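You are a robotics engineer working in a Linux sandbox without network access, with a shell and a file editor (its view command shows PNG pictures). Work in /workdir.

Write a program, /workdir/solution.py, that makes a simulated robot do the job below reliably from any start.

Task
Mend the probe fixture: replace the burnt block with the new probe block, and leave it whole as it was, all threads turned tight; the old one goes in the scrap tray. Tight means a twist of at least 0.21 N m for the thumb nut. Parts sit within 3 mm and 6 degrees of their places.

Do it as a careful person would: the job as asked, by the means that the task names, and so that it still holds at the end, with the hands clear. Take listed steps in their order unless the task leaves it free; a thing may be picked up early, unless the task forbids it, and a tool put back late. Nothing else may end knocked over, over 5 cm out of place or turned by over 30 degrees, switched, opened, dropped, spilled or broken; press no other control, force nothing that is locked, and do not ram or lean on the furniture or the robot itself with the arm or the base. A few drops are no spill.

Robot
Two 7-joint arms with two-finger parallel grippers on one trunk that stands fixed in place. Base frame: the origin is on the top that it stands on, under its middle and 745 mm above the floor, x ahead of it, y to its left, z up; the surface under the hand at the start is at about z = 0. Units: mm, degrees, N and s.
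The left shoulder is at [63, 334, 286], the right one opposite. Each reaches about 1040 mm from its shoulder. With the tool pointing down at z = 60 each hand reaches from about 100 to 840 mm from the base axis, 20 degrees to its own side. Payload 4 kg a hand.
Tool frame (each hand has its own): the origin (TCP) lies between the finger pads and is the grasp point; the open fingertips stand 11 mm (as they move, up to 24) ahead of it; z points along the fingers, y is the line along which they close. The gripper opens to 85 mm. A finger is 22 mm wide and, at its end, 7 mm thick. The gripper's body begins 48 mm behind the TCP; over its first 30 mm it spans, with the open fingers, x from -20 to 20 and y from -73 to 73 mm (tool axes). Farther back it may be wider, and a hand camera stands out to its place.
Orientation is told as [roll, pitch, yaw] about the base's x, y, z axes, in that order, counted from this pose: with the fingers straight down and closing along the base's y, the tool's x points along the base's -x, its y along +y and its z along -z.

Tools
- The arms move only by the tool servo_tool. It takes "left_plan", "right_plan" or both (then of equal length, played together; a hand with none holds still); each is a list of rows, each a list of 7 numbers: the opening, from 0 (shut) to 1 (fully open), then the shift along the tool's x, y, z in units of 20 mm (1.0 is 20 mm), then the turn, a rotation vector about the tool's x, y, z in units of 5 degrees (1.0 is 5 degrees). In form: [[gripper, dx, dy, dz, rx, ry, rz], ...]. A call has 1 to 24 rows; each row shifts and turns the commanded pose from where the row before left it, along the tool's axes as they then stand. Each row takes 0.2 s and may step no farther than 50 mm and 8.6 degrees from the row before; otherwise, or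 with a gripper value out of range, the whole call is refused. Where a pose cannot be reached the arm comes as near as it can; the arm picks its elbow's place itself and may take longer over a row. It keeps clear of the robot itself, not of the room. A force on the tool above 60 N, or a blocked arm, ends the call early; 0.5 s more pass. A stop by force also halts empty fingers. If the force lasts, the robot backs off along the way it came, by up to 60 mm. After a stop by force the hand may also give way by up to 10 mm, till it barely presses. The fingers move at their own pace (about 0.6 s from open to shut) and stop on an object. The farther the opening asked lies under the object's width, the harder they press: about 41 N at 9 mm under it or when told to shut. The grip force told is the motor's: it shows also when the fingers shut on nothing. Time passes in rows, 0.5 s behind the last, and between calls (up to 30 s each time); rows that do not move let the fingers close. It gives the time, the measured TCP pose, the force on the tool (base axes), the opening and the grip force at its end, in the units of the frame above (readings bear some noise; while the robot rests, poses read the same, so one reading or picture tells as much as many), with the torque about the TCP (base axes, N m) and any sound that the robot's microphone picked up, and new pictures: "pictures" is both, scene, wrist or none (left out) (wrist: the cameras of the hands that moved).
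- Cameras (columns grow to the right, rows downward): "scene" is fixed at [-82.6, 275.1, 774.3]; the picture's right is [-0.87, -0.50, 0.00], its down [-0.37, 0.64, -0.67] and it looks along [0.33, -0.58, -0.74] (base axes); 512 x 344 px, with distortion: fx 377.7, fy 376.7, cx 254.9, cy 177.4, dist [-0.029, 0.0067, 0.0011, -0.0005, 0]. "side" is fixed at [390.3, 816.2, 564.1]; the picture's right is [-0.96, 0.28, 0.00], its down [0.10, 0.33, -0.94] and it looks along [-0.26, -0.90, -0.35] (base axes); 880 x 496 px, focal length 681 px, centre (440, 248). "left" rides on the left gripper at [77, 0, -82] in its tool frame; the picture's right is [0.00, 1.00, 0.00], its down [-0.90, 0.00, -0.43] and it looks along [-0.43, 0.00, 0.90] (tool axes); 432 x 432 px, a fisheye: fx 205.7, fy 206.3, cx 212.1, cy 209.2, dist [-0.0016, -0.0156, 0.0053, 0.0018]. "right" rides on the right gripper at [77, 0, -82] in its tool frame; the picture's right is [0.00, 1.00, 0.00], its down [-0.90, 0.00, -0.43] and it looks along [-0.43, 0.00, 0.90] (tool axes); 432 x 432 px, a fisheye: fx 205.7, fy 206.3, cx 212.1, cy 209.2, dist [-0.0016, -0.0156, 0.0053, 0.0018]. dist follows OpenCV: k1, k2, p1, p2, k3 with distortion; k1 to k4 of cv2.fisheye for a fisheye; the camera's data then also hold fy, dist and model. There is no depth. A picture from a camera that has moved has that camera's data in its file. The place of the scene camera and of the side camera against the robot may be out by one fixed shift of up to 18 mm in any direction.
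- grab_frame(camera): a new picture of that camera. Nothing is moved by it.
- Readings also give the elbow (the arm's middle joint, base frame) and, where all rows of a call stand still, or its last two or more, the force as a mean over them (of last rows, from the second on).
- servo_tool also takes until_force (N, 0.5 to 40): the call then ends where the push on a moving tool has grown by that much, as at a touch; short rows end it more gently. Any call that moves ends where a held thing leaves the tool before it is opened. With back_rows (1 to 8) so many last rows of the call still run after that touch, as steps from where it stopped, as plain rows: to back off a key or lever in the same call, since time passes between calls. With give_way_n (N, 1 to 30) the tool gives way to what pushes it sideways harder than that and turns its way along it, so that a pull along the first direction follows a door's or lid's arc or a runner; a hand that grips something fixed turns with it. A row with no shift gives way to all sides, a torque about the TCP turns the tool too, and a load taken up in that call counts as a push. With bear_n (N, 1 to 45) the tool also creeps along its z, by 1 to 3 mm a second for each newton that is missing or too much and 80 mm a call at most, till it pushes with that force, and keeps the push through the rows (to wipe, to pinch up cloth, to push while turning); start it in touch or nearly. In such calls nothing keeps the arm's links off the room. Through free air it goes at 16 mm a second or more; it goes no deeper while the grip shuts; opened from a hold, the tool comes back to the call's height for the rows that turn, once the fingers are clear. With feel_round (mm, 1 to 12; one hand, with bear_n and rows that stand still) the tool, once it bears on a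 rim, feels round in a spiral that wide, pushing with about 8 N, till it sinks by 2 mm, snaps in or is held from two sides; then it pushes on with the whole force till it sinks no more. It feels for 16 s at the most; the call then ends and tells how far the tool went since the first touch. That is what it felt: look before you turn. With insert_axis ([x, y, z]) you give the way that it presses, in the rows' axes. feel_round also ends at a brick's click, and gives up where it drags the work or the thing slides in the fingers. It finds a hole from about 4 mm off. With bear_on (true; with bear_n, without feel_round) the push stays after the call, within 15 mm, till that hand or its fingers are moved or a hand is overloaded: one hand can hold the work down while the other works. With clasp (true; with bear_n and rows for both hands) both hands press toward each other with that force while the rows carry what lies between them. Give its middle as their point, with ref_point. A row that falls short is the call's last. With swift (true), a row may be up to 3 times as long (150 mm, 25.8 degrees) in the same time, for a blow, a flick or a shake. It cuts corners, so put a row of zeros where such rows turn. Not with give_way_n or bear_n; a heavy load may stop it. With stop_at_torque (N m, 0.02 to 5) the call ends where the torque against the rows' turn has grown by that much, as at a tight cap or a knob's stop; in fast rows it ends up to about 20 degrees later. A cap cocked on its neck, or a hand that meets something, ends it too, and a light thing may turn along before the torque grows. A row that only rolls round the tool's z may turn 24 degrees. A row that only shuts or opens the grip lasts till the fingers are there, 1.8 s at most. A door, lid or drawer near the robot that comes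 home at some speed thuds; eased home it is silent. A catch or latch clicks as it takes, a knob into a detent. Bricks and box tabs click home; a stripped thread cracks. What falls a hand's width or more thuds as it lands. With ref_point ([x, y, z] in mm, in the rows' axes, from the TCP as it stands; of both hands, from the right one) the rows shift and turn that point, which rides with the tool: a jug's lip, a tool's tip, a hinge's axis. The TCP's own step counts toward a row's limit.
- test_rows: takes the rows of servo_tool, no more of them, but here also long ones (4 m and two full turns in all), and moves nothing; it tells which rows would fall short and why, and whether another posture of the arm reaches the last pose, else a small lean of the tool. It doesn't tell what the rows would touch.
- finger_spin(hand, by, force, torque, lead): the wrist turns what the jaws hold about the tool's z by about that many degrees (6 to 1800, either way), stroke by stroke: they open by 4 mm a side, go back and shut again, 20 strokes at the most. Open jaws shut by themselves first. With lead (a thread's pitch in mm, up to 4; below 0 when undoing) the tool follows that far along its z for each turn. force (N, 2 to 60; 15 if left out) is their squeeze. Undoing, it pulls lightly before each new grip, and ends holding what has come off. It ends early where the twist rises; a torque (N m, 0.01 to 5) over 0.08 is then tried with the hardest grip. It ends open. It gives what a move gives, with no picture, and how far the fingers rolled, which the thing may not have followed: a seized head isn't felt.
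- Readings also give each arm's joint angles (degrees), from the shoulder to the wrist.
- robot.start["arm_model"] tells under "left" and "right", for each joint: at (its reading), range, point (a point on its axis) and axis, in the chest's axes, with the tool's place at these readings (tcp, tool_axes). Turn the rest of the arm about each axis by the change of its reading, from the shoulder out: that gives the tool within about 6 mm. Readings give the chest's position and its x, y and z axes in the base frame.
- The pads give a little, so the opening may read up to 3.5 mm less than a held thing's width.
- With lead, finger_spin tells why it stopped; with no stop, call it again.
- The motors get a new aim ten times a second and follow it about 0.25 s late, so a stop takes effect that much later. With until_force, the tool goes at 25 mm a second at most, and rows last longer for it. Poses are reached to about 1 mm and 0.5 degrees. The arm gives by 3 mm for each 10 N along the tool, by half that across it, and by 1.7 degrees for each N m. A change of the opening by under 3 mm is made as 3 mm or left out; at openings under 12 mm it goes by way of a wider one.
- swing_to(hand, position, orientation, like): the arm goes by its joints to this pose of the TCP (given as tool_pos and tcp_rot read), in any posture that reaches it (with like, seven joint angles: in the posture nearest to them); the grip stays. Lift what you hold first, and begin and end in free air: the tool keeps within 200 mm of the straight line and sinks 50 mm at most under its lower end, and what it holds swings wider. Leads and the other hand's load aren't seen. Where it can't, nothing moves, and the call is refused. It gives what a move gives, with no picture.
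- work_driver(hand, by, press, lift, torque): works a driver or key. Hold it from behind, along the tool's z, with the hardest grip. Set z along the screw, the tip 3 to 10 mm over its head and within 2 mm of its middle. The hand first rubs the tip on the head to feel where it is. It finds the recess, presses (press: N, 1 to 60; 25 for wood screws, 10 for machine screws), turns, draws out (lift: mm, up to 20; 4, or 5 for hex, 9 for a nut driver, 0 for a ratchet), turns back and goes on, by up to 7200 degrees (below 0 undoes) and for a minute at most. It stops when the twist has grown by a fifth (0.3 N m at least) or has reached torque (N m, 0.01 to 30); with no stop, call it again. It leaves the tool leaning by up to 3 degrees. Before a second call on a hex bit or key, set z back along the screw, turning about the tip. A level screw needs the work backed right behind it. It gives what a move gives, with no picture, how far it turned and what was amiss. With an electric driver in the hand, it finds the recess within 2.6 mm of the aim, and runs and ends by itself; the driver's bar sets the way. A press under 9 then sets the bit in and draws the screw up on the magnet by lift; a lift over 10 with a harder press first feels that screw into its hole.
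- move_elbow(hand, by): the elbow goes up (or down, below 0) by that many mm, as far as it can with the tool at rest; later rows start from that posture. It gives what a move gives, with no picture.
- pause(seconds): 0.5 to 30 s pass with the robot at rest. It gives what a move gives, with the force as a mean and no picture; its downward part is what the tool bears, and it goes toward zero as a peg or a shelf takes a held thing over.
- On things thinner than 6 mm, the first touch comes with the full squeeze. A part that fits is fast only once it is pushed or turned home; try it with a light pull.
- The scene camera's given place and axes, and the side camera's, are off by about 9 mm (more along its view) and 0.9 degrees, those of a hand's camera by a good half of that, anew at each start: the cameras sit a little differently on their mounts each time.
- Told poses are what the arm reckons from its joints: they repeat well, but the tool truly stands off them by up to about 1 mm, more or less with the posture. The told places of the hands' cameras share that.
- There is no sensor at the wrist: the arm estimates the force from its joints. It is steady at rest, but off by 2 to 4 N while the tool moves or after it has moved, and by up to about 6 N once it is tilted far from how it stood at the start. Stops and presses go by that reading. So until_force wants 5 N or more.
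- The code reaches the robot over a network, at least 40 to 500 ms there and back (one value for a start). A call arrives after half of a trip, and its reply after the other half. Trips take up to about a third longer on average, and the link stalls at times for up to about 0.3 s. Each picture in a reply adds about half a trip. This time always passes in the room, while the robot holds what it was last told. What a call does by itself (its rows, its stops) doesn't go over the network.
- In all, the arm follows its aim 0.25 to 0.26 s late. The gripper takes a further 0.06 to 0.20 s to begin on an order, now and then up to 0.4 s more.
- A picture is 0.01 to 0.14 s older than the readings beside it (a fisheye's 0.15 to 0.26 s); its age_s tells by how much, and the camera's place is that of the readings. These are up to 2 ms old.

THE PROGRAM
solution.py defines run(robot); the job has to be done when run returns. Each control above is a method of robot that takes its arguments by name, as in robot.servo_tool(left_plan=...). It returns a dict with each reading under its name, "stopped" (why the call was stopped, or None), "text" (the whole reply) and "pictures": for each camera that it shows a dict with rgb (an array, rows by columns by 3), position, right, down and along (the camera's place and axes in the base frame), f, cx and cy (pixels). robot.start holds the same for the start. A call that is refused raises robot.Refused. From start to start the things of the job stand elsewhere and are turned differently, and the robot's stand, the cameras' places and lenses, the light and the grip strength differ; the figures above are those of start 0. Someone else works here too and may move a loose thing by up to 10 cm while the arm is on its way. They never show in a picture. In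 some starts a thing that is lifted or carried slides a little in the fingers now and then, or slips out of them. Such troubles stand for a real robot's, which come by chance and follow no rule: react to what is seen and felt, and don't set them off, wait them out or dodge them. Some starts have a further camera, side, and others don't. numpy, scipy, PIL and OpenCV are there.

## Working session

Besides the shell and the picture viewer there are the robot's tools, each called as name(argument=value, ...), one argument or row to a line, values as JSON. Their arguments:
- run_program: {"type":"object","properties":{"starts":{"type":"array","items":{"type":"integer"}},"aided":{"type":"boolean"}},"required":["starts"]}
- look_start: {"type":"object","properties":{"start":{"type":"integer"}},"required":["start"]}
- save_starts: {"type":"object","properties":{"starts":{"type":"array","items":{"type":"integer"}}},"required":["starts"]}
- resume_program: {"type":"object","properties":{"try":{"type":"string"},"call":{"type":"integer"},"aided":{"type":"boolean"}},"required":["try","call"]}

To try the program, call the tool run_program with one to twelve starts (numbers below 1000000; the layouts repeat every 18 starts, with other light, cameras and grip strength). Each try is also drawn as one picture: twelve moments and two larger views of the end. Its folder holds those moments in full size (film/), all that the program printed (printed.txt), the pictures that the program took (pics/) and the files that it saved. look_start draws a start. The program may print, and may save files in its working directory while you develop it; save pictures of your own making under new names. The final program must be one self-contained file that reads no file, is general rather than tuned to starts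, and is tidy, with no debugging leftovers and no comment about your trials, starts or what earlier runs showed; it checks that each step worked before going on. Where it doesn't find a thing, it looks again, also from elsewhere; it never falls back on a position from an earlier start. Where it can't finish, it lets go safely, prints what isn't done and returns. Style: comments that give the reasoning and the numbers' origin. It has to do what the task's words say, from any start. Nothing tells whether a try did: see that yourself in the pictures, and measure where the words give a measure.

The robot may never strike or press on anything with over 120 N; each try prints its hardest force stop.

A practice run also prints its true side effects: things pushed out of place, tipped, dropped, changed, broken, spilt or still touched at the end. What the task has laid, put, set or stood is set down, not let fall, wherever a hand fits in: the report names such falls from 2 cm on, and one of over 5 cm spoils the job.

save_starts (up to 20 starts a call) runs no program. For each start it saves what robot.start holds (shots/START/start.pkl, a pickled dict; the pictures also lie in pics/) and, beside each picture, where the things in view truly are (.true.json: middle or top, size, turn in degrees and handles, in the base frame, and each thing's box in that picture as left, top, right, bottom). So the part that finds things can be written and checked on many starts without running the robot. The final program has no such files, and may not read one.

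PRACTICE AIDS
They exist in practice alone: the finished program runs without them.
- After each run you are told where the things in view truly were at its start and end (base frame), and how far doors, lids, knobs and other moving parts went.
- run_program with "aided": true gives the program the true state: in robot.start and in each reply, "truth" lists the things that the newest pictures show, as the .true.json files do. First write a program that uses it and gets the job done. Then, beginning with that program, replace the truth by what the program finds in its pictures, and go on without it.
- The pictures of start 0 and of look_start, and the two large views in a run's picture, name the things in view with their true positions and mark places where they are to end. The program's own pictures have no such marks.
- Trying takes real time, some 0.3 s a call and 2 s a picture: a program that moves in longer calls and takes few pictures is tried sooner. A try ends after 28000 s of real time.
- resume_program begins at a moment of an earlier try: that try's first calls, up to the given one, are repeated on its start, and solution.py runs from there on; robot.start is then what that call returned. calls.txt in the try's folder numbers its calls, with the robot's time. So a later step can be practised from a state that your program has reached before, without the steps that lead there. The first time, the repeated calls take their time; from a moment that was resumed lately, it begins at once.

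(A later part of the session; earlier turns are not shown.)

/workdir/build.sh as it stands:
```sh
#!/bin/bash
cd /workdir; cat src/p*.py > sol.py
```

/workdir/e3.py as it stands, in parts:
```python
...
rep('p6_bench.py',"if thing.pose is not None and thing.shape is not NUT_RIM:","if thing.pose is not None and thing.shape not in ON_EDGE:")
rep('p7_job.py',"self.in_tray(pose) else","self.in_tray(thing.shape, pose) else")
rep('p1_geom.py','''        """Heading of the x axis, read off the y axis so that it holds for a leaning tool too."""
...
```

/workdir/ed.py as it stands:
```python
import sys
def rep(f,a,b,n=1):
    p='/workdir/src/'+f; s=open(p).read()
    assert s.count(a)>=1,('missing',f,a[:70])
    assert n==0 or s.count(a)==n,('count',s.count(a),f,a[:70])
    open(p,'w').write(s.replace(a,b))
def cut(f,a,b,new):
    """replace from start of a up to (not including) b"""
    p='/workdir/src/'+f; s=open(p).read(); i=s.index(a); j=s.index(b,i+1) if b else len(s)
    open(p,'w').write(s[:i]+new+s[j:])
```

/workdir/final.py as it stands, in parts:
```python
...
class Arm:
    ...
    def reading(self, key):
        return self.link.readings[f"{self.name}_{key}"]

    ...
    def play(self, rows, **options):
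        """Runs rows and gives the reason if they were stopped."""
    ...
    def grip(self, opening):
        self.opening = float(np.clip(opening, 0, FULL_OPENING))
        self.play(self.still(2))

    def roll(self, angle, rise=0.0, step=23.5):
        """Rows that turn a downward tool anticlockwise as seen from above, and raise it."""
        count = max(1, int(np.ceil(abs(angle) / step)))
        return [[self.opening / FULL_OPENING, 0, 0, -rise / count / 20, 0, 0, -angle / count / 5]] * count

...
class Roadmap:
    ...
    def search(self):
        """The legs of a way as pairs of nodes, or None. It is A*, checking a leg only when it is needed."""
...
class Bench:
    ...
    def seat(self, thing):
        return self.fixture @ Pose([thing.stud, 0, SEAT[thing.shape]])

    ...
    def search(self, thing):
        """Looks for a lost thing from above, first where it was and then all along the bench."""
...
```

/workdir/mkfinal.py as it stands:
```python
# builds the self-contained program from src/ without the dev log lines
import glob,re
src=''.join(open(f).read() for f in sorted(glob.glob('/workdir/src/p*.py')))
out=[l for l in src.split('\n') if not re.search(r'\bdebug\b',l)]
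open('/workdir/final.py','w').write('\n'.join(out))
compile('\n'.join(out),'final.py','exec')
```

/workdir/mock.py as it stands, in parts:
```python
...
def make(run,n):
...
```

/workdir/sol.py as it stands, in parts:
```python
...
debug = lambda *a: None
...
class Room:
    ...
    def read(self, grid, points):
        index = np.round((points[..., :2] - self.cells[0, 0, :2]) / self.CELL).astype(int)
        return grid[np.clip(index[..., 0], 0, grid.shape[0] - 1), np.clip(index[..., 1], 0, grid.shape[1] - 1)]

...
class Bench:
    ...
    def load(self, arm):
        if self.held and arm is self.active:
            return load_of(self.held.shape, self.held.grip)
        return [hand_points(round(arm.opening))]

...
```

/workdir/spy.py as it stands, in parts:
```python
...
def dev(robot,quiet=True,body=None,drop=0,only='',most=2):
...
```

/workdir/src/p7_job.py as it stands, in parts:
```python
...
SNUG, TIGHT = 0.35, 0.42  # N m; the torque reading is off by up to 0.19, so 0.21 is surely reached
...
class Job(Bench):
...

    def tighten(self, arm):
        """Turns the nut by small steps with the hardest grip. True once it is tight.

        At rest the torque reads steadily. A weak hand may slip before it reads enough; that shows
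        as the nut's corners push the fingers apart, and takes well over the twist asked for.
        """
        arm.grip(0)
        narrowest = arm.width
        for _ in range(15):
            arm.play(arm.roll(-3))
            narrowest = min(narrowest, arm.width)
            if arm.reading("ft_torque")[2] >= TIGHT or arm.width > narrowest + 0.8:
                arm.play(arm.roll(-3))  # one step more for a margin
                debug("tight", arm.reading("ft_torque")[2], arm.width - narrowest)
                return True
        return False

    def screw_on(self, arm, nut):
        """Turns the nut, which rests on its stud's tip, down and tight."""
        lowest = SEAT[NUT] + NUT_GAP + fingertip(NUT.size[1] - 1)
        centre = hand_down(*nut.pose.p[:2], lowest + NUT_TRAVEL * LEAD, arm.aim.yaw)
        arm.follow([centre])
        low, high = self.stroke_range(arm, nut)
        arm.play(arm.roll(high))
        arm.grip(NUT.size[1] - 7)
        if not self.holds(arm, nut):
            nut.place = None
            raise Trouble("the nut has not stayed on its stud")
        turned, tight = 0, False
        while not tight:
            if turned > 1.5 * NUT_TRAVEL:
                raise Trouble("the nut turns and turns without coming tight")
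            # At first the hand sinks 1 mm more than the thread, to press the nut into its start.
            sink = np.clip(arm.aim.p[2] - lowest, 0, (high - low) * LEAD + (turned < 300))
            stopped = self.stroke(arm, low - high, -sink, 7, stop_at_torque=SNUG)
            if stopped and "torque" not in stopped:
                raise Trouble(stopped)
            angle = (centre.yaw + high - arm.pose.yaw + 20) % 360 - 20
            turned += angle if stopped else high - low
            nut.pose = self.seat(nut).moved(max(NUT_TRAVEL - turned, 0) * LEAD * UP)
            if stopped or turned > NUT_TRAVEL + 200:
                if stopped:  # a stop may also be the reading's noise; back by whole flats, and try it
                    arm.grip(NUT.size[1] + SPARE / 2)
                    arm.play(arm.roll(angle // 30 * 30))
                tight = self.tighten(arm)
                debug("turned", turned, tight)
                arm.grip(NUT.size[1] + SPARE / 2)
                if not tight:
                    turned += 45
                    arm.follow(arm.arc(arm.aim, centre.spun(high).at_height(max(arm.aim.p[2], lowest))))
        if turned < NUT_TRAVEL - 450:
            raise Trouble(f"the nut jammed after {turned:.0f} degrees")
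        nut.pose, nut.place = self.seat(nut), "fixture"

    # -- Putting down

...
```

run_program(
  starts=[1000,1001,1002,1003,1004,1005,1006,1007,1008,1009,1010,1011],
)

```text
start 1000: the program ran to its end; ended at 715 s after 313 calls; force stops 0; side effects: none; picture: runs/033_start1000/film.png
truly, at the start (base frame, mm): probe block middle [154.0, -67.0, 15.0], turned 30.0 degrees; guide plate middle [177.0, -265.0, 45.0], turned -90.0 degrees; thumb nut middle [177.0, -203.0, 58.0], turned -90.0 degrees; thumb nut middle [177.0, -327.0, 58.0], turned -90.0 degrees; burnt block middle [177.0, -265.0, 39.0], turned -90.0 degrees; scrap tray top [151.0, -542.0, 4.0], turned -122.0 degrees; leaflet middle [426.0, -348.0, 133.0], turned -107.0 degrees; small pin carton middle [537.0, -765.0, 50.0], turned -89.0 degrees; small probe carton middle [547.0, 155.0, 50.0], turned -86.0 degrees; scrap tray middle [151.0, -542.0, 20.0], turned -122.0 degrees
truly, at the end (base frame, mm): probe block middle [177.0, -265.0, 39.0], turned 90.0 degrees; guide plate middle [178.0, -265.0, 45.0], turned -90.0 degrees; thumb nut middle [177.0, -203.0, 58.0], turned -140.0 degrees; thumb nut middle [177.0, -327.0, 58.0], turned -149.0 degrees; burnt block middle [149.0, -544.0, 19.0], turned 58.0 degrees; scrap tray top [151.0, -542.0, 4.0], turned -122.0 degrees; leaflet middle [386.0, 565.0, 133.0], turned -90.0 degrees; small probe carton middle [547.0, 155.0, 50.0], turned -86.0 degrees
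The thumb nut is on the mat.
The thumb nut is on the mat.
The guide plate is on the mat.
The burnt block is in the tray.
The probe block is on the fixture.
The guide plate is on the fixture.
The thumb nut is on the fixture.
The thumb nut is on the fixture.
The fixture is mended.

start 1001: the program ran to its end; ended at 839 s after 421 calls; force stops 0; side effects: none; picture: runs/033_start1001/film.png
truly, at the start (base frame, mm): probe block middle [289.0, 281.0, 15.0], turned -77.0 degrees; guide plate middle [177.0, 135.0, 45.0], turned -90.0 degrees; thumb nut middle [177.0, 197.0, 58.0], turned -90.0 degrees; thumb nut middle [177.0, 73.0, 58.0], turned -90.0 degrees; burnt block middle [177.0, 135.0, 39.0], turned -90.0 degrees; scrap tray top [212.0, -124.0, 4.0], turned -54.0 degrees; leaflet middle [460.0, 163.0, 133.0], turned -85.0 degrees; small probe carton middle [547.0, 555.0, 50.0], turned -86.0 degrees; scrap tray middle [212.0, -124.0, 20.0], turned -54.0 degrees; long red sleeve middle [165.0, 729.0, 20.0], turned -90.0 degrees
truly, at the end (base frame, mm): probe block middle [177.0, 136.0, 39.0], turned -90.0 degrees; guide plate middle [178.0, 135.0, 45.0], turned -90.0 degrees; thumb nut middle [177.0, 197.0, 58.0], turned -166.0 degrees; thumb nut middle [177.0, 73.0, 58.0], turned 49.0 degrees; burnt block middle [212.0, -124.0, 19.0], turned -54.0 degrees; scrap tray top [212.0, -124.0, 4.0], turned -54.0 degrees; scrap tray middle [212.0, -124.0, 20.0], turned -54.0 degrees; leaflet middle [460.0, 163.0, 133.0], turned -85.0 degrees
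Trouble with the thumb nut: stopped in row 8 (right hand): the held thing left the tool; the commanded pose is now the measured one.
The thumb nut is on the mat.
The thumb nut is on the mat.
Trouble with the guide plate: stopped in row 6 (right hand): the held thing left the tool; the commanded pose is now the measured one.
The guide plate is on the mat.
The burnt block is in the tray.
The probe block is on the fixture.
The guide plate is on the fixture.
Trouble with the thumb nut: stopped in row 4 (right hand): the held thing left the tool; the commanded pose is now the measured one.
The thumb nut is on the fixture.
The thumb nut is on the fixture.
The fixture is mended.

start 1002: the program ran to its end; ended at 780 s after 324 calls; force stops 0; side effects: none; picture: runs/033_start1002/film.png
truly, at the start (base frame, mm): probe block middle [181.0, -94.0, 15.0], turned -47.0 degrees; guide plate middle [177.0, -265.0, 45.0], turned -90.0 degrees; thumb nut middle [177.0, -203.0, 58.0], turned -90.0 degrees; thumb nut middle [177.0, -327.0, 58.0], turned -90.0 degrees; burnt block middle [177.0, -265.0, 39.0], turned -90.0 degrees; scrap tray top [154.0, -584.0, 4.0], turned -105.0 degrees; leaflet middle [468.0, -223.0, 133.0], turned -108.0 degrees; small probe carton middle [547.0, 155.0, 50.0], turned -86.0 degrees; scrap tray middle [154.0, -584.0, 20.0], turned -105.0 degrees; small pin carton middle [537.0, -765.0, 50.0], turned -89.0 degrees
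truly, at the end (base frame, mm): probe block middle [177.0, -265.0, 39.0], turned -90.0 degrees; guide plate middle [177.0, -266.0, 45.0], turned -90.0 degrees; thumb nut middle [177.0, -203.0, 58.0], turned -163.0 degrees; thumb nut middle [177.0, -327.0, 58.0], turned -169.0 degrees; burnt block middle [154.0, -586.0, 19.0], turned -105.0 degrees; scrap tray top [154.0, -584.0, 4.0], turned -105.0 degrees; long red sleeve middle [165.0, 329.0, 20.0], turned -90.0 degrees; long red sleeve middle [165.0, 361.0, 20.0], turned -90.0 degrees; long red sleeve middle [129.0, 329.0, 20.0], turned -90.0 degrees; long red sleeve middle [129.0, 361.0, 20.0], turned -90.0 degrees; leaflet middle [386.0, 565.0, 133.0], turned -90.0 degrees; small probe carton middle [547.0, 155.0, 50.0], turned -86.0 degrees
The thumb nut is on the mat.
The thumb nut is on the mat.
The guide plate is on the mat.
The scrap tray is not where it was last seen.
The burnt block is in the tray.
The probe block is on the fixture.
The guide plate is on the fixture.
The thumb nut is on the fixture.
The thumb nut is on the fixture.
The fixture is mended.

start 1003: the program ran to its end; ended at 808 s after 385 calls; force stops 0; side effects: none; picture: runs/033_start1003/film.png
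truly, at the start (base frame, mm): probe block middle [107.0, 60.0, 15.0], turned -96.0 degrees; guide plate middle [177.0, -265.0, 45.0], turned -90.0 degrees; thumb nut middle [177.0, -203.0, 58.0], turned -90.0 degrees; thumb nut middle [177.0, -327.0, 58.0], turned -90.0 degrees; burnt block middle [177.0, -265.0, 39.0], turned -90.0 degrees; scrap tray top [105.0, -561.0, 4.0], turned -105.0 degrees; small pin carton middle [537.0, -765.0, 50.0], turned -89.0 degrees; leaflet middle [464.0, -204.0, 133.0], turned -92.0 degrees; small probe carton middle [547.0, 155.0, 50.0], turned -86.0 degrees
truly, at the end (base frame, mm): probe block middle [176.0, -265.0, 39.0], turned -90.0 degrees; guide plate middle [176.0, -264.0, 45.0], turned -90.0 degrees; thumb nut middle [177.0, -203.0, 58.0], turned -139.0 degrees; thumb nut middle [177.0, -327.0, 58.0], turned -145.0 degrees; burnt block middle [105.0, -562.0, 19.0], turned 75.0 degrees; scrap tray top [105.0, -561.0, 4.0], turned -105.0 degrees; long red sleeve middle [165.0, 329.0, 20.0], turned -90.0 degrees; long red sleeve middle [165.0, 361.0, 20.0], turned -90.0 degrees; long red sleeve middle [129.0, 329.0, 20.0], turned -90.0 degrees; long red sleeve middle [129.0, 361.0, 20.0], turned -90.0 degrees; leaflet middle [386.0, 565.0, 133.0], turned -90.0 degrees; small probe carton middle [547.0, 155.0, 50.0], turned -86.0 degrees
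The thumb nut is on the mat.
The thumb nut is on the mat.
The guide plate is on the mat.
The scrap tray is not where it was last seen.
The burnt block is in the tray.
The probe block is on the fixture.
The guide plate is on the fixture.
The thumb nut is on the fixture.
The thumb nut is on the fixture.
The fixture is mended.

start 1004: the program ran to its end; ended at 587 s after 264 calls; force stops 0; side effects: none; picture: runs/033_start1004/film.png
truly, at the start (base frame, mm): probe block middle [53.0, 207.0, 15.0], turned 138.0 degrees; guide plate middle [177.0, 135.0, 45.0], turned -90.0 degrees; thumb nut middle [177.0, 197.0, 58.0], turned -90.0 degrees; thumb nut middle [177.0, 73.0, 58.0], turned -90.0 degrees; burnt block middle [177.0, 135.0, 39.0], turned -90.0 degrees; scrap tray top [148.0, -130.0, 4.0], turned -87.0 degrees; leaflet middle [466.0, 73.0, 133.0], turned -81.0 degrees; small probe carton middle [547.0, 555.0, 50.0], turned -86.0 degrees; long red sleeve middle [165.0, 729.0, 20.0], turned -90.0 degrees; scrap tray middle [148.0, -130.0, 20.0], turned -87.0 degrees; long red sleeve middle [165.0, 761.0, 20.0], turned -90.0 degrees
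truly, at the end (base frame, mm): probe block middle [176.0, 136.0, 39.0], turned -90.0 degrees; guide plate middle [176.0, 135.0, 45.0], turned -90.0 degrees; thumb nut middle [177.0, 197.0, 58.0], turned 173.0 degrees; thumb nut middle [177.0, 73.0, 58.0], turned -143.0 degrees; burnt block middle [148.0, -128.0, 19.0], turned -87.0 degrees; scrap tray top [148.0, -130.0, 4.0], turned -87.0 degrees; leaflet middle [466.0, 73.0, 133.0], turned -81.0 degrees; scrap tray middle [148.0, -130.0, 20.0], turned -87.0 degrees
The thumb nut is on the mat.
The thumb nut is on the mat.
The guide plate is on the mat.
The burnt block is in the tray.
The probe block is on the fixture.
The guide plate is on the fixture.
The thumb nut is on the fixture.
The thumb nut is on the fixture.
The fixture is mended.

start 1005: the program ran to its end; ended at 577 s after 267 calls; force stops 0; side effects: none; picture: runs/033_start1005/film.png
truly, at the start (base frame, mm): probe block middle [225.0, 391.0, 15.0], turned -62.0 degrees; guide plate middle [177.0, 135.0, 45.0], turned -90.0 degrees; thumb nut middle [177.0, 197.0, 58.0], turned -90.0 degrees; thumb nut middle [177.0, 73.0, 58.0], turned -90.0 degrees; burnt block middle [177.0, 135.0, 39.0], turned -90.0 degrees; scrap tray top [182.0, -114.0, 4.0], turned -68.0 degrees; leaflet middle [470.0, 173.0, 133.0], turned -84.0 degrees; small probe carton middle [547.0, 555.0, 50.0], turned -86.0 degrees; scrap tray middle [182.0, -114.0, 20.0], turned -68.0 degrees
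truly, at the end (base frame, mm): probe block middle [177.0, 135.0, 39.0], turned -90.0 degrees; guide plate middle [177.0, 135.0, 45.0], turned -90.0 degrees; thumb nut middle [177.0, 197.0, 58.0], turned 171.0 degrees; thumb nut middle [177.0, 73.0, 58.0], turned -162.0 degrees; burnt block middle [183.0, -113.0, 19.0], turned -68.0 degrees; scrap tray top [182.0, -114.0, 4.0], turned -68.0 degrees; scrap tray middle [182.0, -114.0, 20.0], turned -68.0 degrees; leaflet middle [470.0, 173.0, 133.0], turned -84.0 degrees
The thumb nut is on the mat.
The thumb nut is on the mat.
The guide plate is on the mat.
The burnt block is in the tray.
The probe block is on the fixture.
The guide plate is on the fixture.
The thumb nut is not where it was last seen.
The thumb nut is not where it was last seen.
The thumb nut is on the fixture.
The thumb nut is on the fixture.
The fixture is mended.

start 1006: the program ran to its end; ended at 1079 s after 435 calls; force stops 0; side effects: none; picture: runs/033_start1006/film.png
truly, at the start (base frame, mm): probe block middle [122.0, -80.0, 15.0], turned 56.0 degrees; guide plate middle [177.0, -265.0, 45.0], turned -90.0 degrees; thumb nut middle [177.0, -203.0, 58.0], turned -90.0 degrees; thumb nut middle [177.0, -327.0, 58.0], turned -90.0 degrees; burnt block middle [177.0, -265.0, 39.0], turned -90.0 degrees; scrap tray top [83.0, -564.0, 4.0], turned -85.0 degrees; leaflet middle [360.0, -364.0, 133.0], turned -85.0 degrees; small pin carton middle [537.0, -765.0, 50.0], turned -89.0 degrees; small probe carton middle [547.0, 155.0, 50.0], turned -86.0 degrees; scrap tray middle [83.0, -564.0, 20.0], turned -85.0 degrees
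truly, at the end (base frame, mm): probe block middle [177.0, -265.0, 39.0], turned 90.0 degrees; guide plate middle [176.0, -265.0, 45.0], turned -90.0 degrees; thumb nut middle [177.0, -203.0, 58.0], turned 20.0 degrees; thumb nut middle [177.0, -327.0, 58.0], turned -171.0 degrees; burnt block middle [83.0, -563.0, 19.0], turned 95.0 degrees; scrap tray top [83.0, -564.0, 4.0], turned -85.0 degrees; long red sleeve middle [165.0, 329.0, 20.0], turned -90.0 degrees; long red sleeve middle [165.0, 361.0, 20.0], turned -90.0 degrees; long red sleeve middle [129.0, 329.0, 20.0], turned -90.0 degrees; long red sleeve middle [129.0, 361.0, 20.0], turned -90.0 degrees; leaflet middle [386.0, 565.0, 133.0], turned -90.0 degrees; small probe carton middle [547.0, 155.0, 50.0], turned -86.0 degrees
The thumb nut is on the mat.
Trouble with the thumb nut: stopped in row 6 (left hand): the held thing left the tool; the commanded pose is now the measured one.
The thumb nut is on the mat.
The guide plate is on the mat.
The scrap tray is not where it was last seen.
The burnt block is in the tray.
The probe block is on the fixture.
Trouble with the guide plate: stopped in row 5 (left hand): the held thing left the tool; the commanded pose is now the measured one.
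The guide plate is on the fixture.
The thumb nut is on the fixture.
The thumb nut is on the fixture.
The fixture is mended.

start 1007: the program ran to its end; ended at 871 s after 450 calls; force stops 0; side effects: none; picture: runs/033_start1007/film.png
truly, at the start (base frame, mm): probe block middle [309.0, -54.0, 15.0], turned -150.0 degrees; guide plate middle [177.0, -265.0, 45.0], turned -90.0 degrees; thumb nut middle [177.0, -203.0, 58.0], turned -90.0 degrees; thumb nut middle [177.0, -327.0, 58.0], turned -90.0 degrees; burnt block middle [177.0, -265.0, 39.0], turned -90.0 degrees; scrap tray top [82.0, -552.0, 4.0], turned -87.0 degrees; leaflet middle [418.0, -399.0, 133.0], turned -82.0 degrees; small probe carton middle [547.0, 155.0, 50.0], turned -86.0 degrees; small pin carton middle [537.0, -765.0, 50.0], turned -89.0 degrees
truly, at the end (base frame, mm): probe block middle [177.0, -265.0, 39.0], turned 90.0 degrees; guide plate middle [178.0, -266.0, 45.0], turned -90.0 degrees; thumb nut middle [177.0, -203.0, 58.0], turned -138.0 degrees; thumb nut middle [177.0, -327.0, 58.0], turned -153.0 degrees; burnt block middle [82.0, -551.0, 19.0], turned 93.0 degrees; scrap tray top [82.0, -552.0, 4.0], turned -87.0 degrees; long red sleeve middle [165.0, 329.0, 20.0], turned -90.0 degrees; long red sleeve middle [129.0, 329.0, 20.0], turned -90.0 degrees; long red sleeve middle [129.0, 361.0, 20.0], turned -90.0 degrees; leaflet middle [385.0, 565.0, 133.0], turned -90.0 degrees; small probe carton middle [547.0, 155.0, 50.0], turned -86.0 degrees
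The thumb nut is on the mat.
The thumb nut is on the mat.
The guide plate is on the mat.
The burnt block is in the tray.
Trouble with the probe block: stopped in row 24 (left hand): the held thing left the tool; the commanded pose is now the measured one.
The probe block is on the fixture.
The guide plate is on the fixture.
The thumb nut is on the fixture.
The thumb nut is on the fixture.
The fixture is mended.

start 1008: the program ran to its end; ended at 745 s after 316 calls; force stops 0; side effects: none; picture: runs/033_start1008/film.png
truly, at the start (base frame, mm): probe block middle [124.0, -62.0, 15.0], turned -50.0 degrees; guide plate middle [177.0, -265.0, 45.0], turned -90.0 degrees; thumb nut middle [177.0, -203.0, 58.0], turned -90.0 degrees; thumb nut middle [177.0, -327.0, 58.0], turned -90.0 degrees; burnt block middle [177.0, -265.0, 39.0], turned -90.0 degrees; scrap tray top [133.0, -581.0, 4.0], turned -98.0 degrees; small pin carton middle [537.0, -765.0, 50.0], turned -89.0 degrees; leaflet middle [453.0, -294.0, 133.0], turned -104.0 degrees; small probe carton middle [547.0, 155.0, 50.0], turned -86.0 degrees
truly, at the end (base frame, mm): probe block middle [177.0, -265.0, 39.0], turned -90.0 degrees; guide plate middle [177.0, -265.0, 45.0], turned -90.0 degrees; thumb nut middle [177.0, -203.0, 58.0], turned -138.0 degrees; thumb nut middle [177.0, -327.0, 58.0], turned -130.0 degrees; burnt block middle [133.0, -582.0, 19.0], turned 82.0 degrees; scrap tray top [133.0, -581.0, 4.0], turned -98.0 degrees; leaflet middle [386.0, 565.0, 133.0], turned -90.0 degrees; small probe carton middle [547.0, 155.0, 50.0], turned -86.0 degrees
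The thumb nut is on the mat.
The thumb nut is on the mat.
The guide plate is on the mat.
The scrap tray is not where it was last seen.
The burnt block is in the tray.
The probe block is on the fixture.
The guide plate is on the fixture.
The thumb nut is on the fixture.
The thumb nut is on the fixture.
The fixture is mended.

start 1009: the program ran to its end; ended at 892 s after 394 calls; force stops 0; side effects: none; picture: runs/033_start1009/film.png
truly, at the start (base frame, mm): probe block middle [152.0, 46.0, 15.0], turned 51.0 degrees; guide plate middle [177.0, -265.0, 45.0], turned -90.0 degrees; thumb nut middle [177.0, -203.0, 58.0], turned -90.0 degrees; thumb nut middle [177.0, -327.0, 58.0], turned -90.0 degrees; burnt block middle [177.0, -265.0, 39.0], turned -90.0 degrees; scrap tray top [129.0, -573.0, 4.0], turned -62.0 degrees; small pin carton middle [537.0, -765.0, 50.0], turned -89.0 degrees; small probe carton middle [547.0, 155.0, 50.0], turned -86.0 degrees; leaflet middle [371.0, -310.0, 133.0], turned -81.0 degrees; scrap tray middle [129.0, -573.0, 20.0], turned -62.0 degrees
truly, at the end (base frame, mm): probe block middle [177.0, -266.0, 39.0], turned 90.0 degrees; guide plate middle [177.0, -266.0, 45.0], turned -90.0 degrees; thumb nut middle [177.0, -203.0, 58.0], turned -158.0 degrees; thumb nut middle [177.0, -327.0, 58.0], turned -161.0 degrees; burnt block middle [130.0, -574.0, 19.0], turned 118.0 degrees; scrap tray top [129.0, -573.0, 4.0], turned -62.0 degrees; long red sleeve middle [165.0, 361.0, 20.0], turned -90.0 degrees; leaflet middle [386.0, 565.0, 133.0], turned -90.0 degrees; small probe carton middle [547.0, 155.0, 50.0], turned -86.0 degrees
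The thumb nut is on the mat.
The thumb nut is on the mat.
The guide plate is on the mat.
The scrap tray is not where it was last seen.
The burnt block is in the tray.
The probe block is on the fixture.
Trouble with the guide plate: stopped in row 2 (left hand): the held thing left the tool; the commanded pose is now the measured one.
The guide plate is on the fixture.
The thumb nut is on the fixture.
Trouble with the thumb nut: stopped in row 6 (left hand): the held thing left the tool; the commanded pose is now the measured one.
The thumb nut is on the fixture.
The fixture is mended.

start 1010: the program ran to its end; ended at 609 s after 255 calls; force stops 0; side effects: none; picture: runs/033_start1010/film.png
truly, at the start (base frame, mm): probe block middle [154.0, 152.0, 15.0], turned -4.0 degrees; guide plate middle [177.0, -165.0, 45.0], turned -90.0 degrees; thumb nut middle [177.0, -103.0, 58.0], turned -90.0 degrees; thumb nut middle [177.0, -227.0, 58.0], turned -90.0 degrees; burnt block middle [177.0, -165.0, 39.0], turned -90.0 degrees; scrap tray top [226.0, -447.0, 4.0], turned -59.0 degrees; leaflet middle [470.0, -124.0, 133.0], turned -94.0 degrees; small pin carton middle [537.0, -665.0, 50.0], turned -89.0 degrees; scrap tray middle [226.0, -447.0, 20.0], turned -59.0 degrees
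truly, at the end (base frame, mm): probe block middle [177.0, -164.0, 39.0], turned -91.0 degrees; guide plate middle [178.0, -166.0, 45.0], turned -90.0 degrees; thumb nut middle [177.0, -103.0, 58.0], turned -179.0 degrees; thumb nut middle [177.0, -227.0, 58.0], turned -135.0 degrees; burnt block middle [227.0, -447.0, 19.0], turned -58.0 degrees; scrap tray top [226.0, -447.0, 4.0], turned -59.0 degrees; long red sleeve middle [165.0, 429.0, 20.0], turned -90.0 degrees; long red sleeve middle [165.0, 461.0, 20.0], turned -90.0 degrees; long red sleeve middle [129.0, 429.0, 20.0], turned -90.0 degrees; small probe carton middle [547.0, 255.0, 50.0], turned -86.0 degrees; long red sleeve middle [129.0, 461.0, 20.0], turned -90.0 degrees
The thumb nut is on the mat.
The thumb nut is on the mat.
The guide plate is on the mat.
The burnt block is in the tray.
The probe block is on the fixture.
The guide plate is on the fixture.
The thumb nut is on the fixture.
The thumb nut is on the fixture.
The fixture is mended.

start 1011: the program ran to its end; ended at 854 s after 426 calls; force stops 0; side effects: none; picture: runs/033_start1011/film.png
truly, at the start (base frame, mm): probe block middle [94.0, -112.0, 15.0], turned 10.0 degrees; guide plate middle [177.0, -265.0, 45.0], turned -90.0 degrees; thumb nut middle [177.0, -203.0, 58.0], turned -90.0 degrees; thumb nut middle [177.0, -327.0, 58.0], turned -90.0 degrees; burnt block middle [177.0, -265.0, 39.0], turned -90.0 degrees; scrap tray top [117.0, -540.0, 4.0], turned -69.0 degrees; small pin carton middle [537.0, -765.0, 50.0], turned -89.0 degrees; leaflet middle [404.0, -191.0, 133.0], turned -109.0 degrees; small probe carton middle [547.0, 155.0, 50.0], turned -86.0 degrees; scrap tray middle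 [117.0, -540.0, 20.0], turned -69.0 degrees
truly, at the end (base frame, mm): probe block middle [176.0, -264.0, 39.0], turned 90.0 degrees; guide plate middle [176.0, -265.0, 45.0], turned -90.0 degrees; thumb nut middle [177.0, -203.0, 58.0], turned 178.0 degrees; thumb nut middle [177.0, -327.0, 58.0], turned -170.0 degrees; burnt block middle [117.0, -538.0, 19.0], turned 111.0 degrees; scrap tray top [117.0, -540.0, 4.0], turned -69.0 degrees; long red sleeve middle [165.0, 329.0, 20.0], turned -90.0 degrees; long red sleeve middle [165.0, 361.0, 20.0], turned -90.0 degrees; long red sleeve middle [129.0, 329.0, 20.0], turned -90.0 degrees; long red sleeve middle [129.0, 361.0, 20.0], turned -90.0 degrees; leaflet middle [386.0, 565.0, 133.0], turned -90.0 degrees; small probe carton middle [547.0, 155.0, 50.0], turned -86.0 degrees
The thumb nut is on the mat.
The thumb nut is on the mat.
The guide plate is on the mat.
The scrap tray is not where it was last seen.
The burnt block is in the tray.
The probe block is on the fixture.
The guide plate is on the fixture.
The thumb nut is on the fixture.
The thumb nut is on the fixture.
The fixture is mended.
```

View /workdir/runs/033_start1001/film.png

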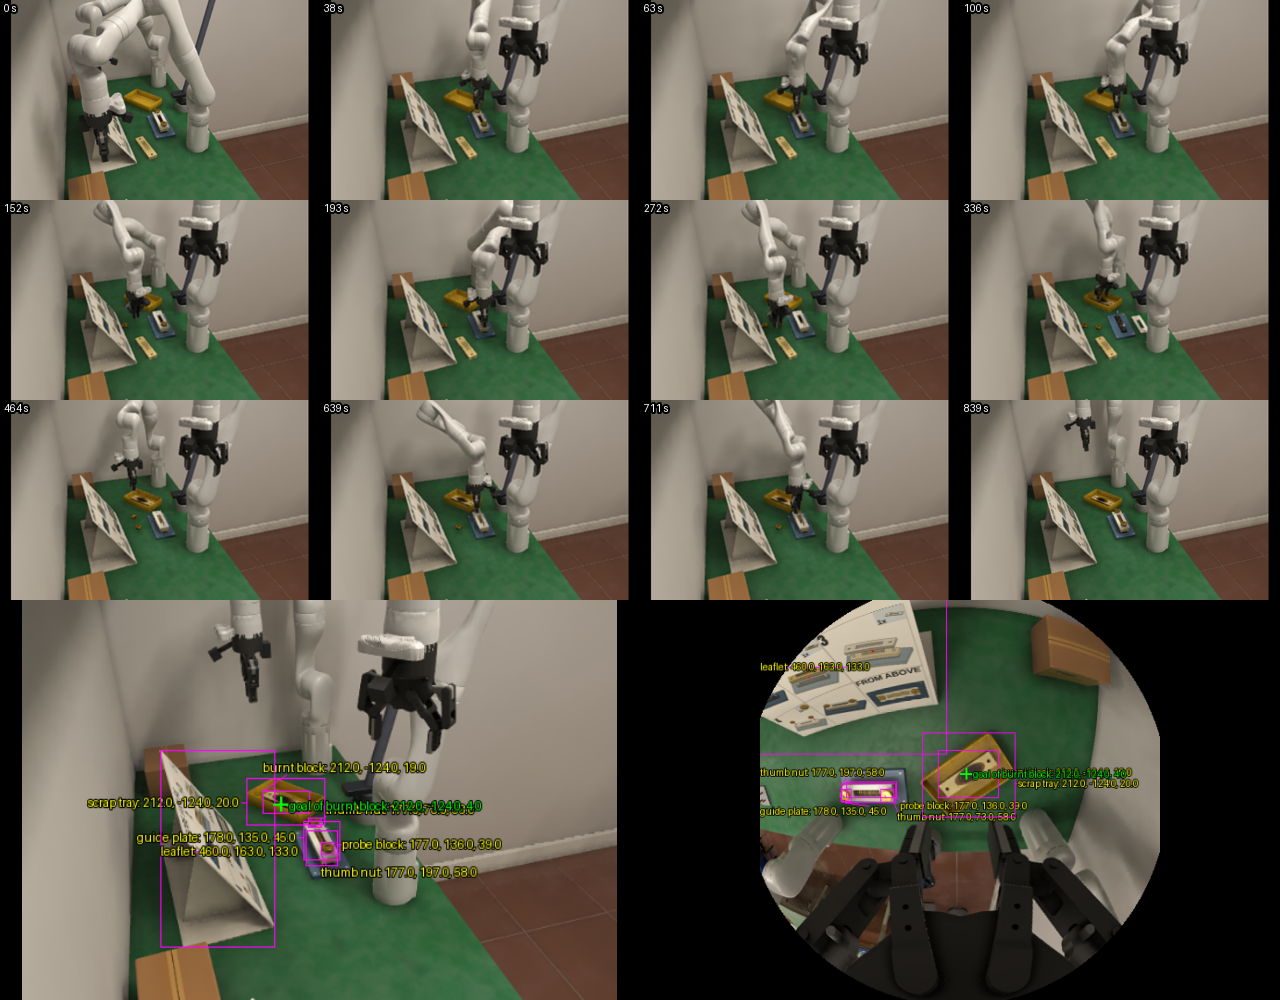

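```bash
cd /workdir; cat t12.py; ls runs/033_start1001/pics | tail -6; ls runs/033_start1006/pics | tail -4; ls runs/033_start1001/film
```

```text
# views from the pics folder of a run without logs
import json,glob,numpy as np,sol
from sol import *
from PIL import Image
class A: pass
C=Pose(CAMERA,Rotation.from_matrix(np.column_stack([[0,1,0],[-0.9026,0,-0.4305],[-0.4305,0,0.9026]])).as_matrix())
def view(f,arm,w=85):
    j=json.load(open(f[:-3]+'json')); j['rgb']=np.array(Image.open(f).convert('RGB'))
    cam=Pose(j['position'],Rotation.from_matrix(np.column_stack([j[k] for k in('right','down','along')])).as_matrix())
    arm.pose=cam@C.inverse(); arm.width=w
    return View(j,arm)
def arm():
    a=A(); a.mount=np.zeros(6); a.casts=[]; return a
431_right.json
431_right.png
436_right.json
436_right.png
467_right.json
467_right.png
453_left.json
453_left.png
485_left.json
485_left.png
00_0s.png
01_38s.png
02_63s.png
03_100s.png
04_152s.png
05_193s.png
06_272s.png
07_336s.png
08_464s.png
09_639s.png
10_711s.png
11_839s.png
```

```bash
cd /workdir; python - <<'E'
from PIL import Image
import glob
W=Image.new('RGB',(6*300,2*300))
for i,d in enumerate(sorted(glob.glob('runs/033_*'))):
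    f=sorted(glob.glob(d+'/pics/*.png'))[-1]
    im=Image.open(f).convert('RGB').crop((100,110,330,340)).resize((300,300),Image.LANCZOS)
    W.paste(im,(i%6*300,i//6*300))
W.save('/tmp/a.png')
E
```

```text
(no output)
```

View /tmp/a.png

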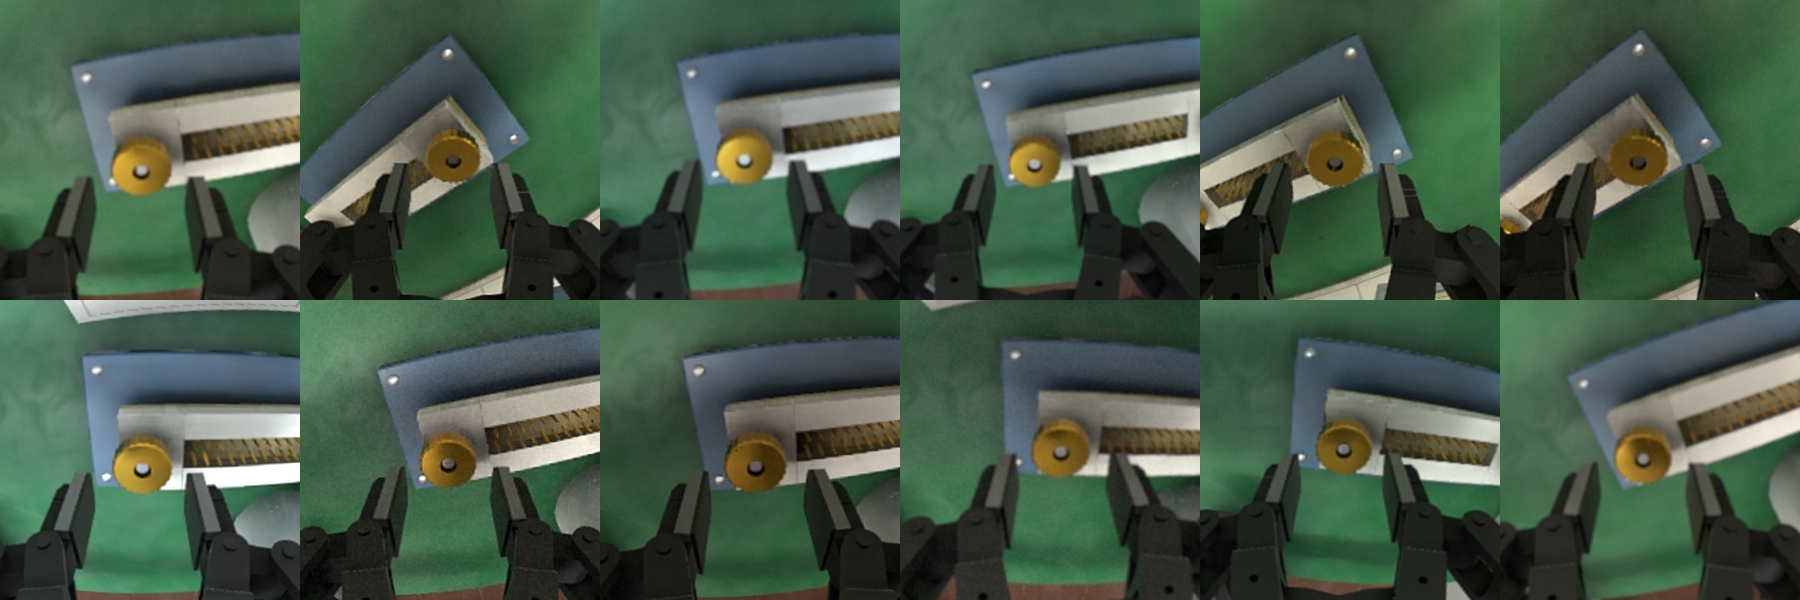

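```bash
cd /workdir; cat > tq.py <<'E'
import sys,glob,pickle,re,numpy as np
rows=[]
for d in sorted(glob.glob('runs/03[12]_*')):
    L=open(d+'/log.txt').read().split('\n'); R=[]
    f=open(d+'/replies.pkl','rb'); pickle.load(f)
    try:
        while True: n,r=pickle.load(f); r.pop('pictures',0); R.append(r)
    except EOFError: pass
    seq=[]
    for l in L:
        if '/tighten' in l and 'Tz' in l:
            p=l.split(); r=R[int(p[0])-1]; h='left' if p[3]=='l' else 'right'
            seq.append((r[h+'_ft_torque'][2],r[h+'_grip_width'],r[h+'_grasp_force']))
        elif l.startswith('#. turned'):
            if 'True' in l:
                s=np.array(seq); rows.append((s[:,2].mean().round(1),d[-2:],s[0,0],s[:,0].max(),len(s)))
            seq=[]
for r in sorted(rows): print(*r,end=' | ')
E
python tq.py
```

```text
31.8 52 0.02 0.47 4 | 31.8 52 0.32 0.69 6 | 32.8 51 0.17 0.77 12 | 32.9 51 -0.04 0.58 12 | 33.8 21 0.02 0.47 4 | 34.0 21 -0.04 0.43 7 | 34.7 25 -0.05 0.45 11 | 34.8 25 -0.03 0.5 11 | 34.8 29 0.16 0.55 3 | 35.0 29 0.16 0.5 3 | 35.7 23 -0.19 0.4 14 | 35.9 23 0.0 0.36 12 | 35.9 69 0.03 0.52 9 | 36.1 69 0.14 0.53 4 | 36.9 19 0.05 0.64 4 | 37.0 19 -0.07 0.53 4 | 37.7 53 -0.01 0.52 6 | 37.8 53 0.23 0.47 3 | 38.6 24 -0.02 0.48 4 | 38.6 44 -0.04 0.29 6 | 38.6 44 -0.03 0.41 12 | 38.6 50 0.32 0.64 3 | 38.7 24 0.22 0.5 3 | 38.9 50 0.12 0.53 11 | 39.8 36 0.17 0.49 3 | 39.9 36 0.0 0.46 10 | 40.5 40 0.26 0.48 3 | 40.7 26 -0.08 0.52 5 | 40.7 40 -0.01 0.59 3 | 40.8 26 0.29 0.56 3 | 41.3 68 0.11 0.58 3 | 41.6 47 0.05 0.61 3 | 41.6 58 0.41 0.65 3 | 41.6 68 0.16 0.56 3 | 41.7 28 0.11 0.47 8 | 41.7 30 -0.04 0.58 3 | 41.8 30 0.07 0.57 6 | 41.8 47 -0.05 0.52 8 | 41.9 28 0.09 0.42 3 | 42.0 58 0.23 0.68 3 | 42.7 31 0.25 0.58 3 | 42.7 45 -0.1 0.51 6 | 42.8 31 -0.04 0.56 4 | 42.9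 45 -0.17 0.49 12 | 43.6 20 0.06 0.72 7 | 43.9 20 0.13 0.42 9 | 44.6 27 -0.05 0.5 4 | 44.8 27 0.18 0.43 3 | 
```

```bash
cd /workdir; python - <<'E'
from ed import *
f='p7_job.py'
cut(f,'    def tighten(self, arm):','    def screw_on','''    def tighten(self, arm):
        """Turns the nut by small steps with the hardest grip. Once it is tight, gives the highest twist read.

        At rest the torque reads steadily. The hand may slip before it reads enough; that shows as the
        nut's corners push the fingers apart. In 45 degrees they then ride over a whole flat, and even
        with a squeeze of 30 N and no friction that takes 0.23 N m, as a flat is 7.8 wide.
        """
        arm.grip(0)
        widths, twists = [arm.width], [0.0]
        while len(twists) <= 15 and max(twists[:-1], default=0) < TIGHT:  # one step more for a margin
            arm.play(arm.roll(-3))
            widths.append(arm.width)
            twists.append(arm.reading("ft_torque")[2])
        slipped = (widths - np.minimum.accumulate(widths)).max() > 0.75
        debug("tight", max(twists), slipped, len(twists))
        return max(twists) if slipped or max(twists) >= TIGHT else None

''')
rep(f,'''        turned, tight = 0, False
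        while not tight:
''','''        turned, twist = 0, None
        while twist is None:
''')
rep(f,'''                tight = self.tighten(arm)
                debug("turned", turned, tight)
''','''                twist = self.tighten(arm)
                debug("turned", turned, twist is not None)
''')
rep(f,'''                if not tight:
''','''                if twist is None:
''')
rep(f,'''        nut.pose, nut.place = self.seat(nut), "fixture"
''','''        nut.pose, nut.place = self.seat(nut), "fixture"
        print(f"The thumb nut has come tight; the twist read up to {twist:.2f} N m.")
''')
E
./build.sh; python mkfinal.py; awk 'length>120' final.py
python - <<'E'
import glob,re,numpy as np
# how much does the width wander on a free nut, and on a tight one?
free=[];tight=[]
for d in sorted(glob.glob('/workdir/runs/0[23]*/log.txt')):
    seq=[]
    for l in open(d):
        if '/tighten' in l and 'Tz' in l:
            m=re.search(r'Tz (\S+) w (\S+)',l); seq.append((float(m[1]),float(m[2])))
        elif l.startswith('#. turned') and seq:
            s=np.array(seq); w=s[:,1]; r=(w-np.minimum.accumulate(w)).max().round(1)
            (tight if 'True' in l else free).append((float(r),float(s[:,0].max()),len(s))); seq=[]
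print(len(free),sorted(free)[-12:],max(f[1] for f in free)); print(len(tight),sorted(t for t in tight if t[1]<.42))
E
```

```text
18 [(0.0, 0.16, 16), (0.0, 0.18, 16), (0.0, 0.18, 16), (0.0, 0.19, 16), (0.0, 0.2, 16), (0.0, 0.23, 16), (0.0, 0.25, 16), (0.0, 0.29, 16), (0.0, 0.32, 16), (0.0, 0.34, 16), (0.7, 0.35, 16), (0.7, 0.35, 16)] 0.35
60 [(0.9, 0.36, 12), (0.9, 0.4, 14), (1.0, 0.29, 6), (1.0, 0.41, 12)]
```

```bash
cd /workdir; cat > solution.py <<'E'
import sys; sys.path.insert(0,'/workdir')
import spy, exp2
def run(robot): spy.dev(robot,body=exp2.make(lambda s:['nut','nut2'][s%2],4))
E
```

```text
(no output)
```

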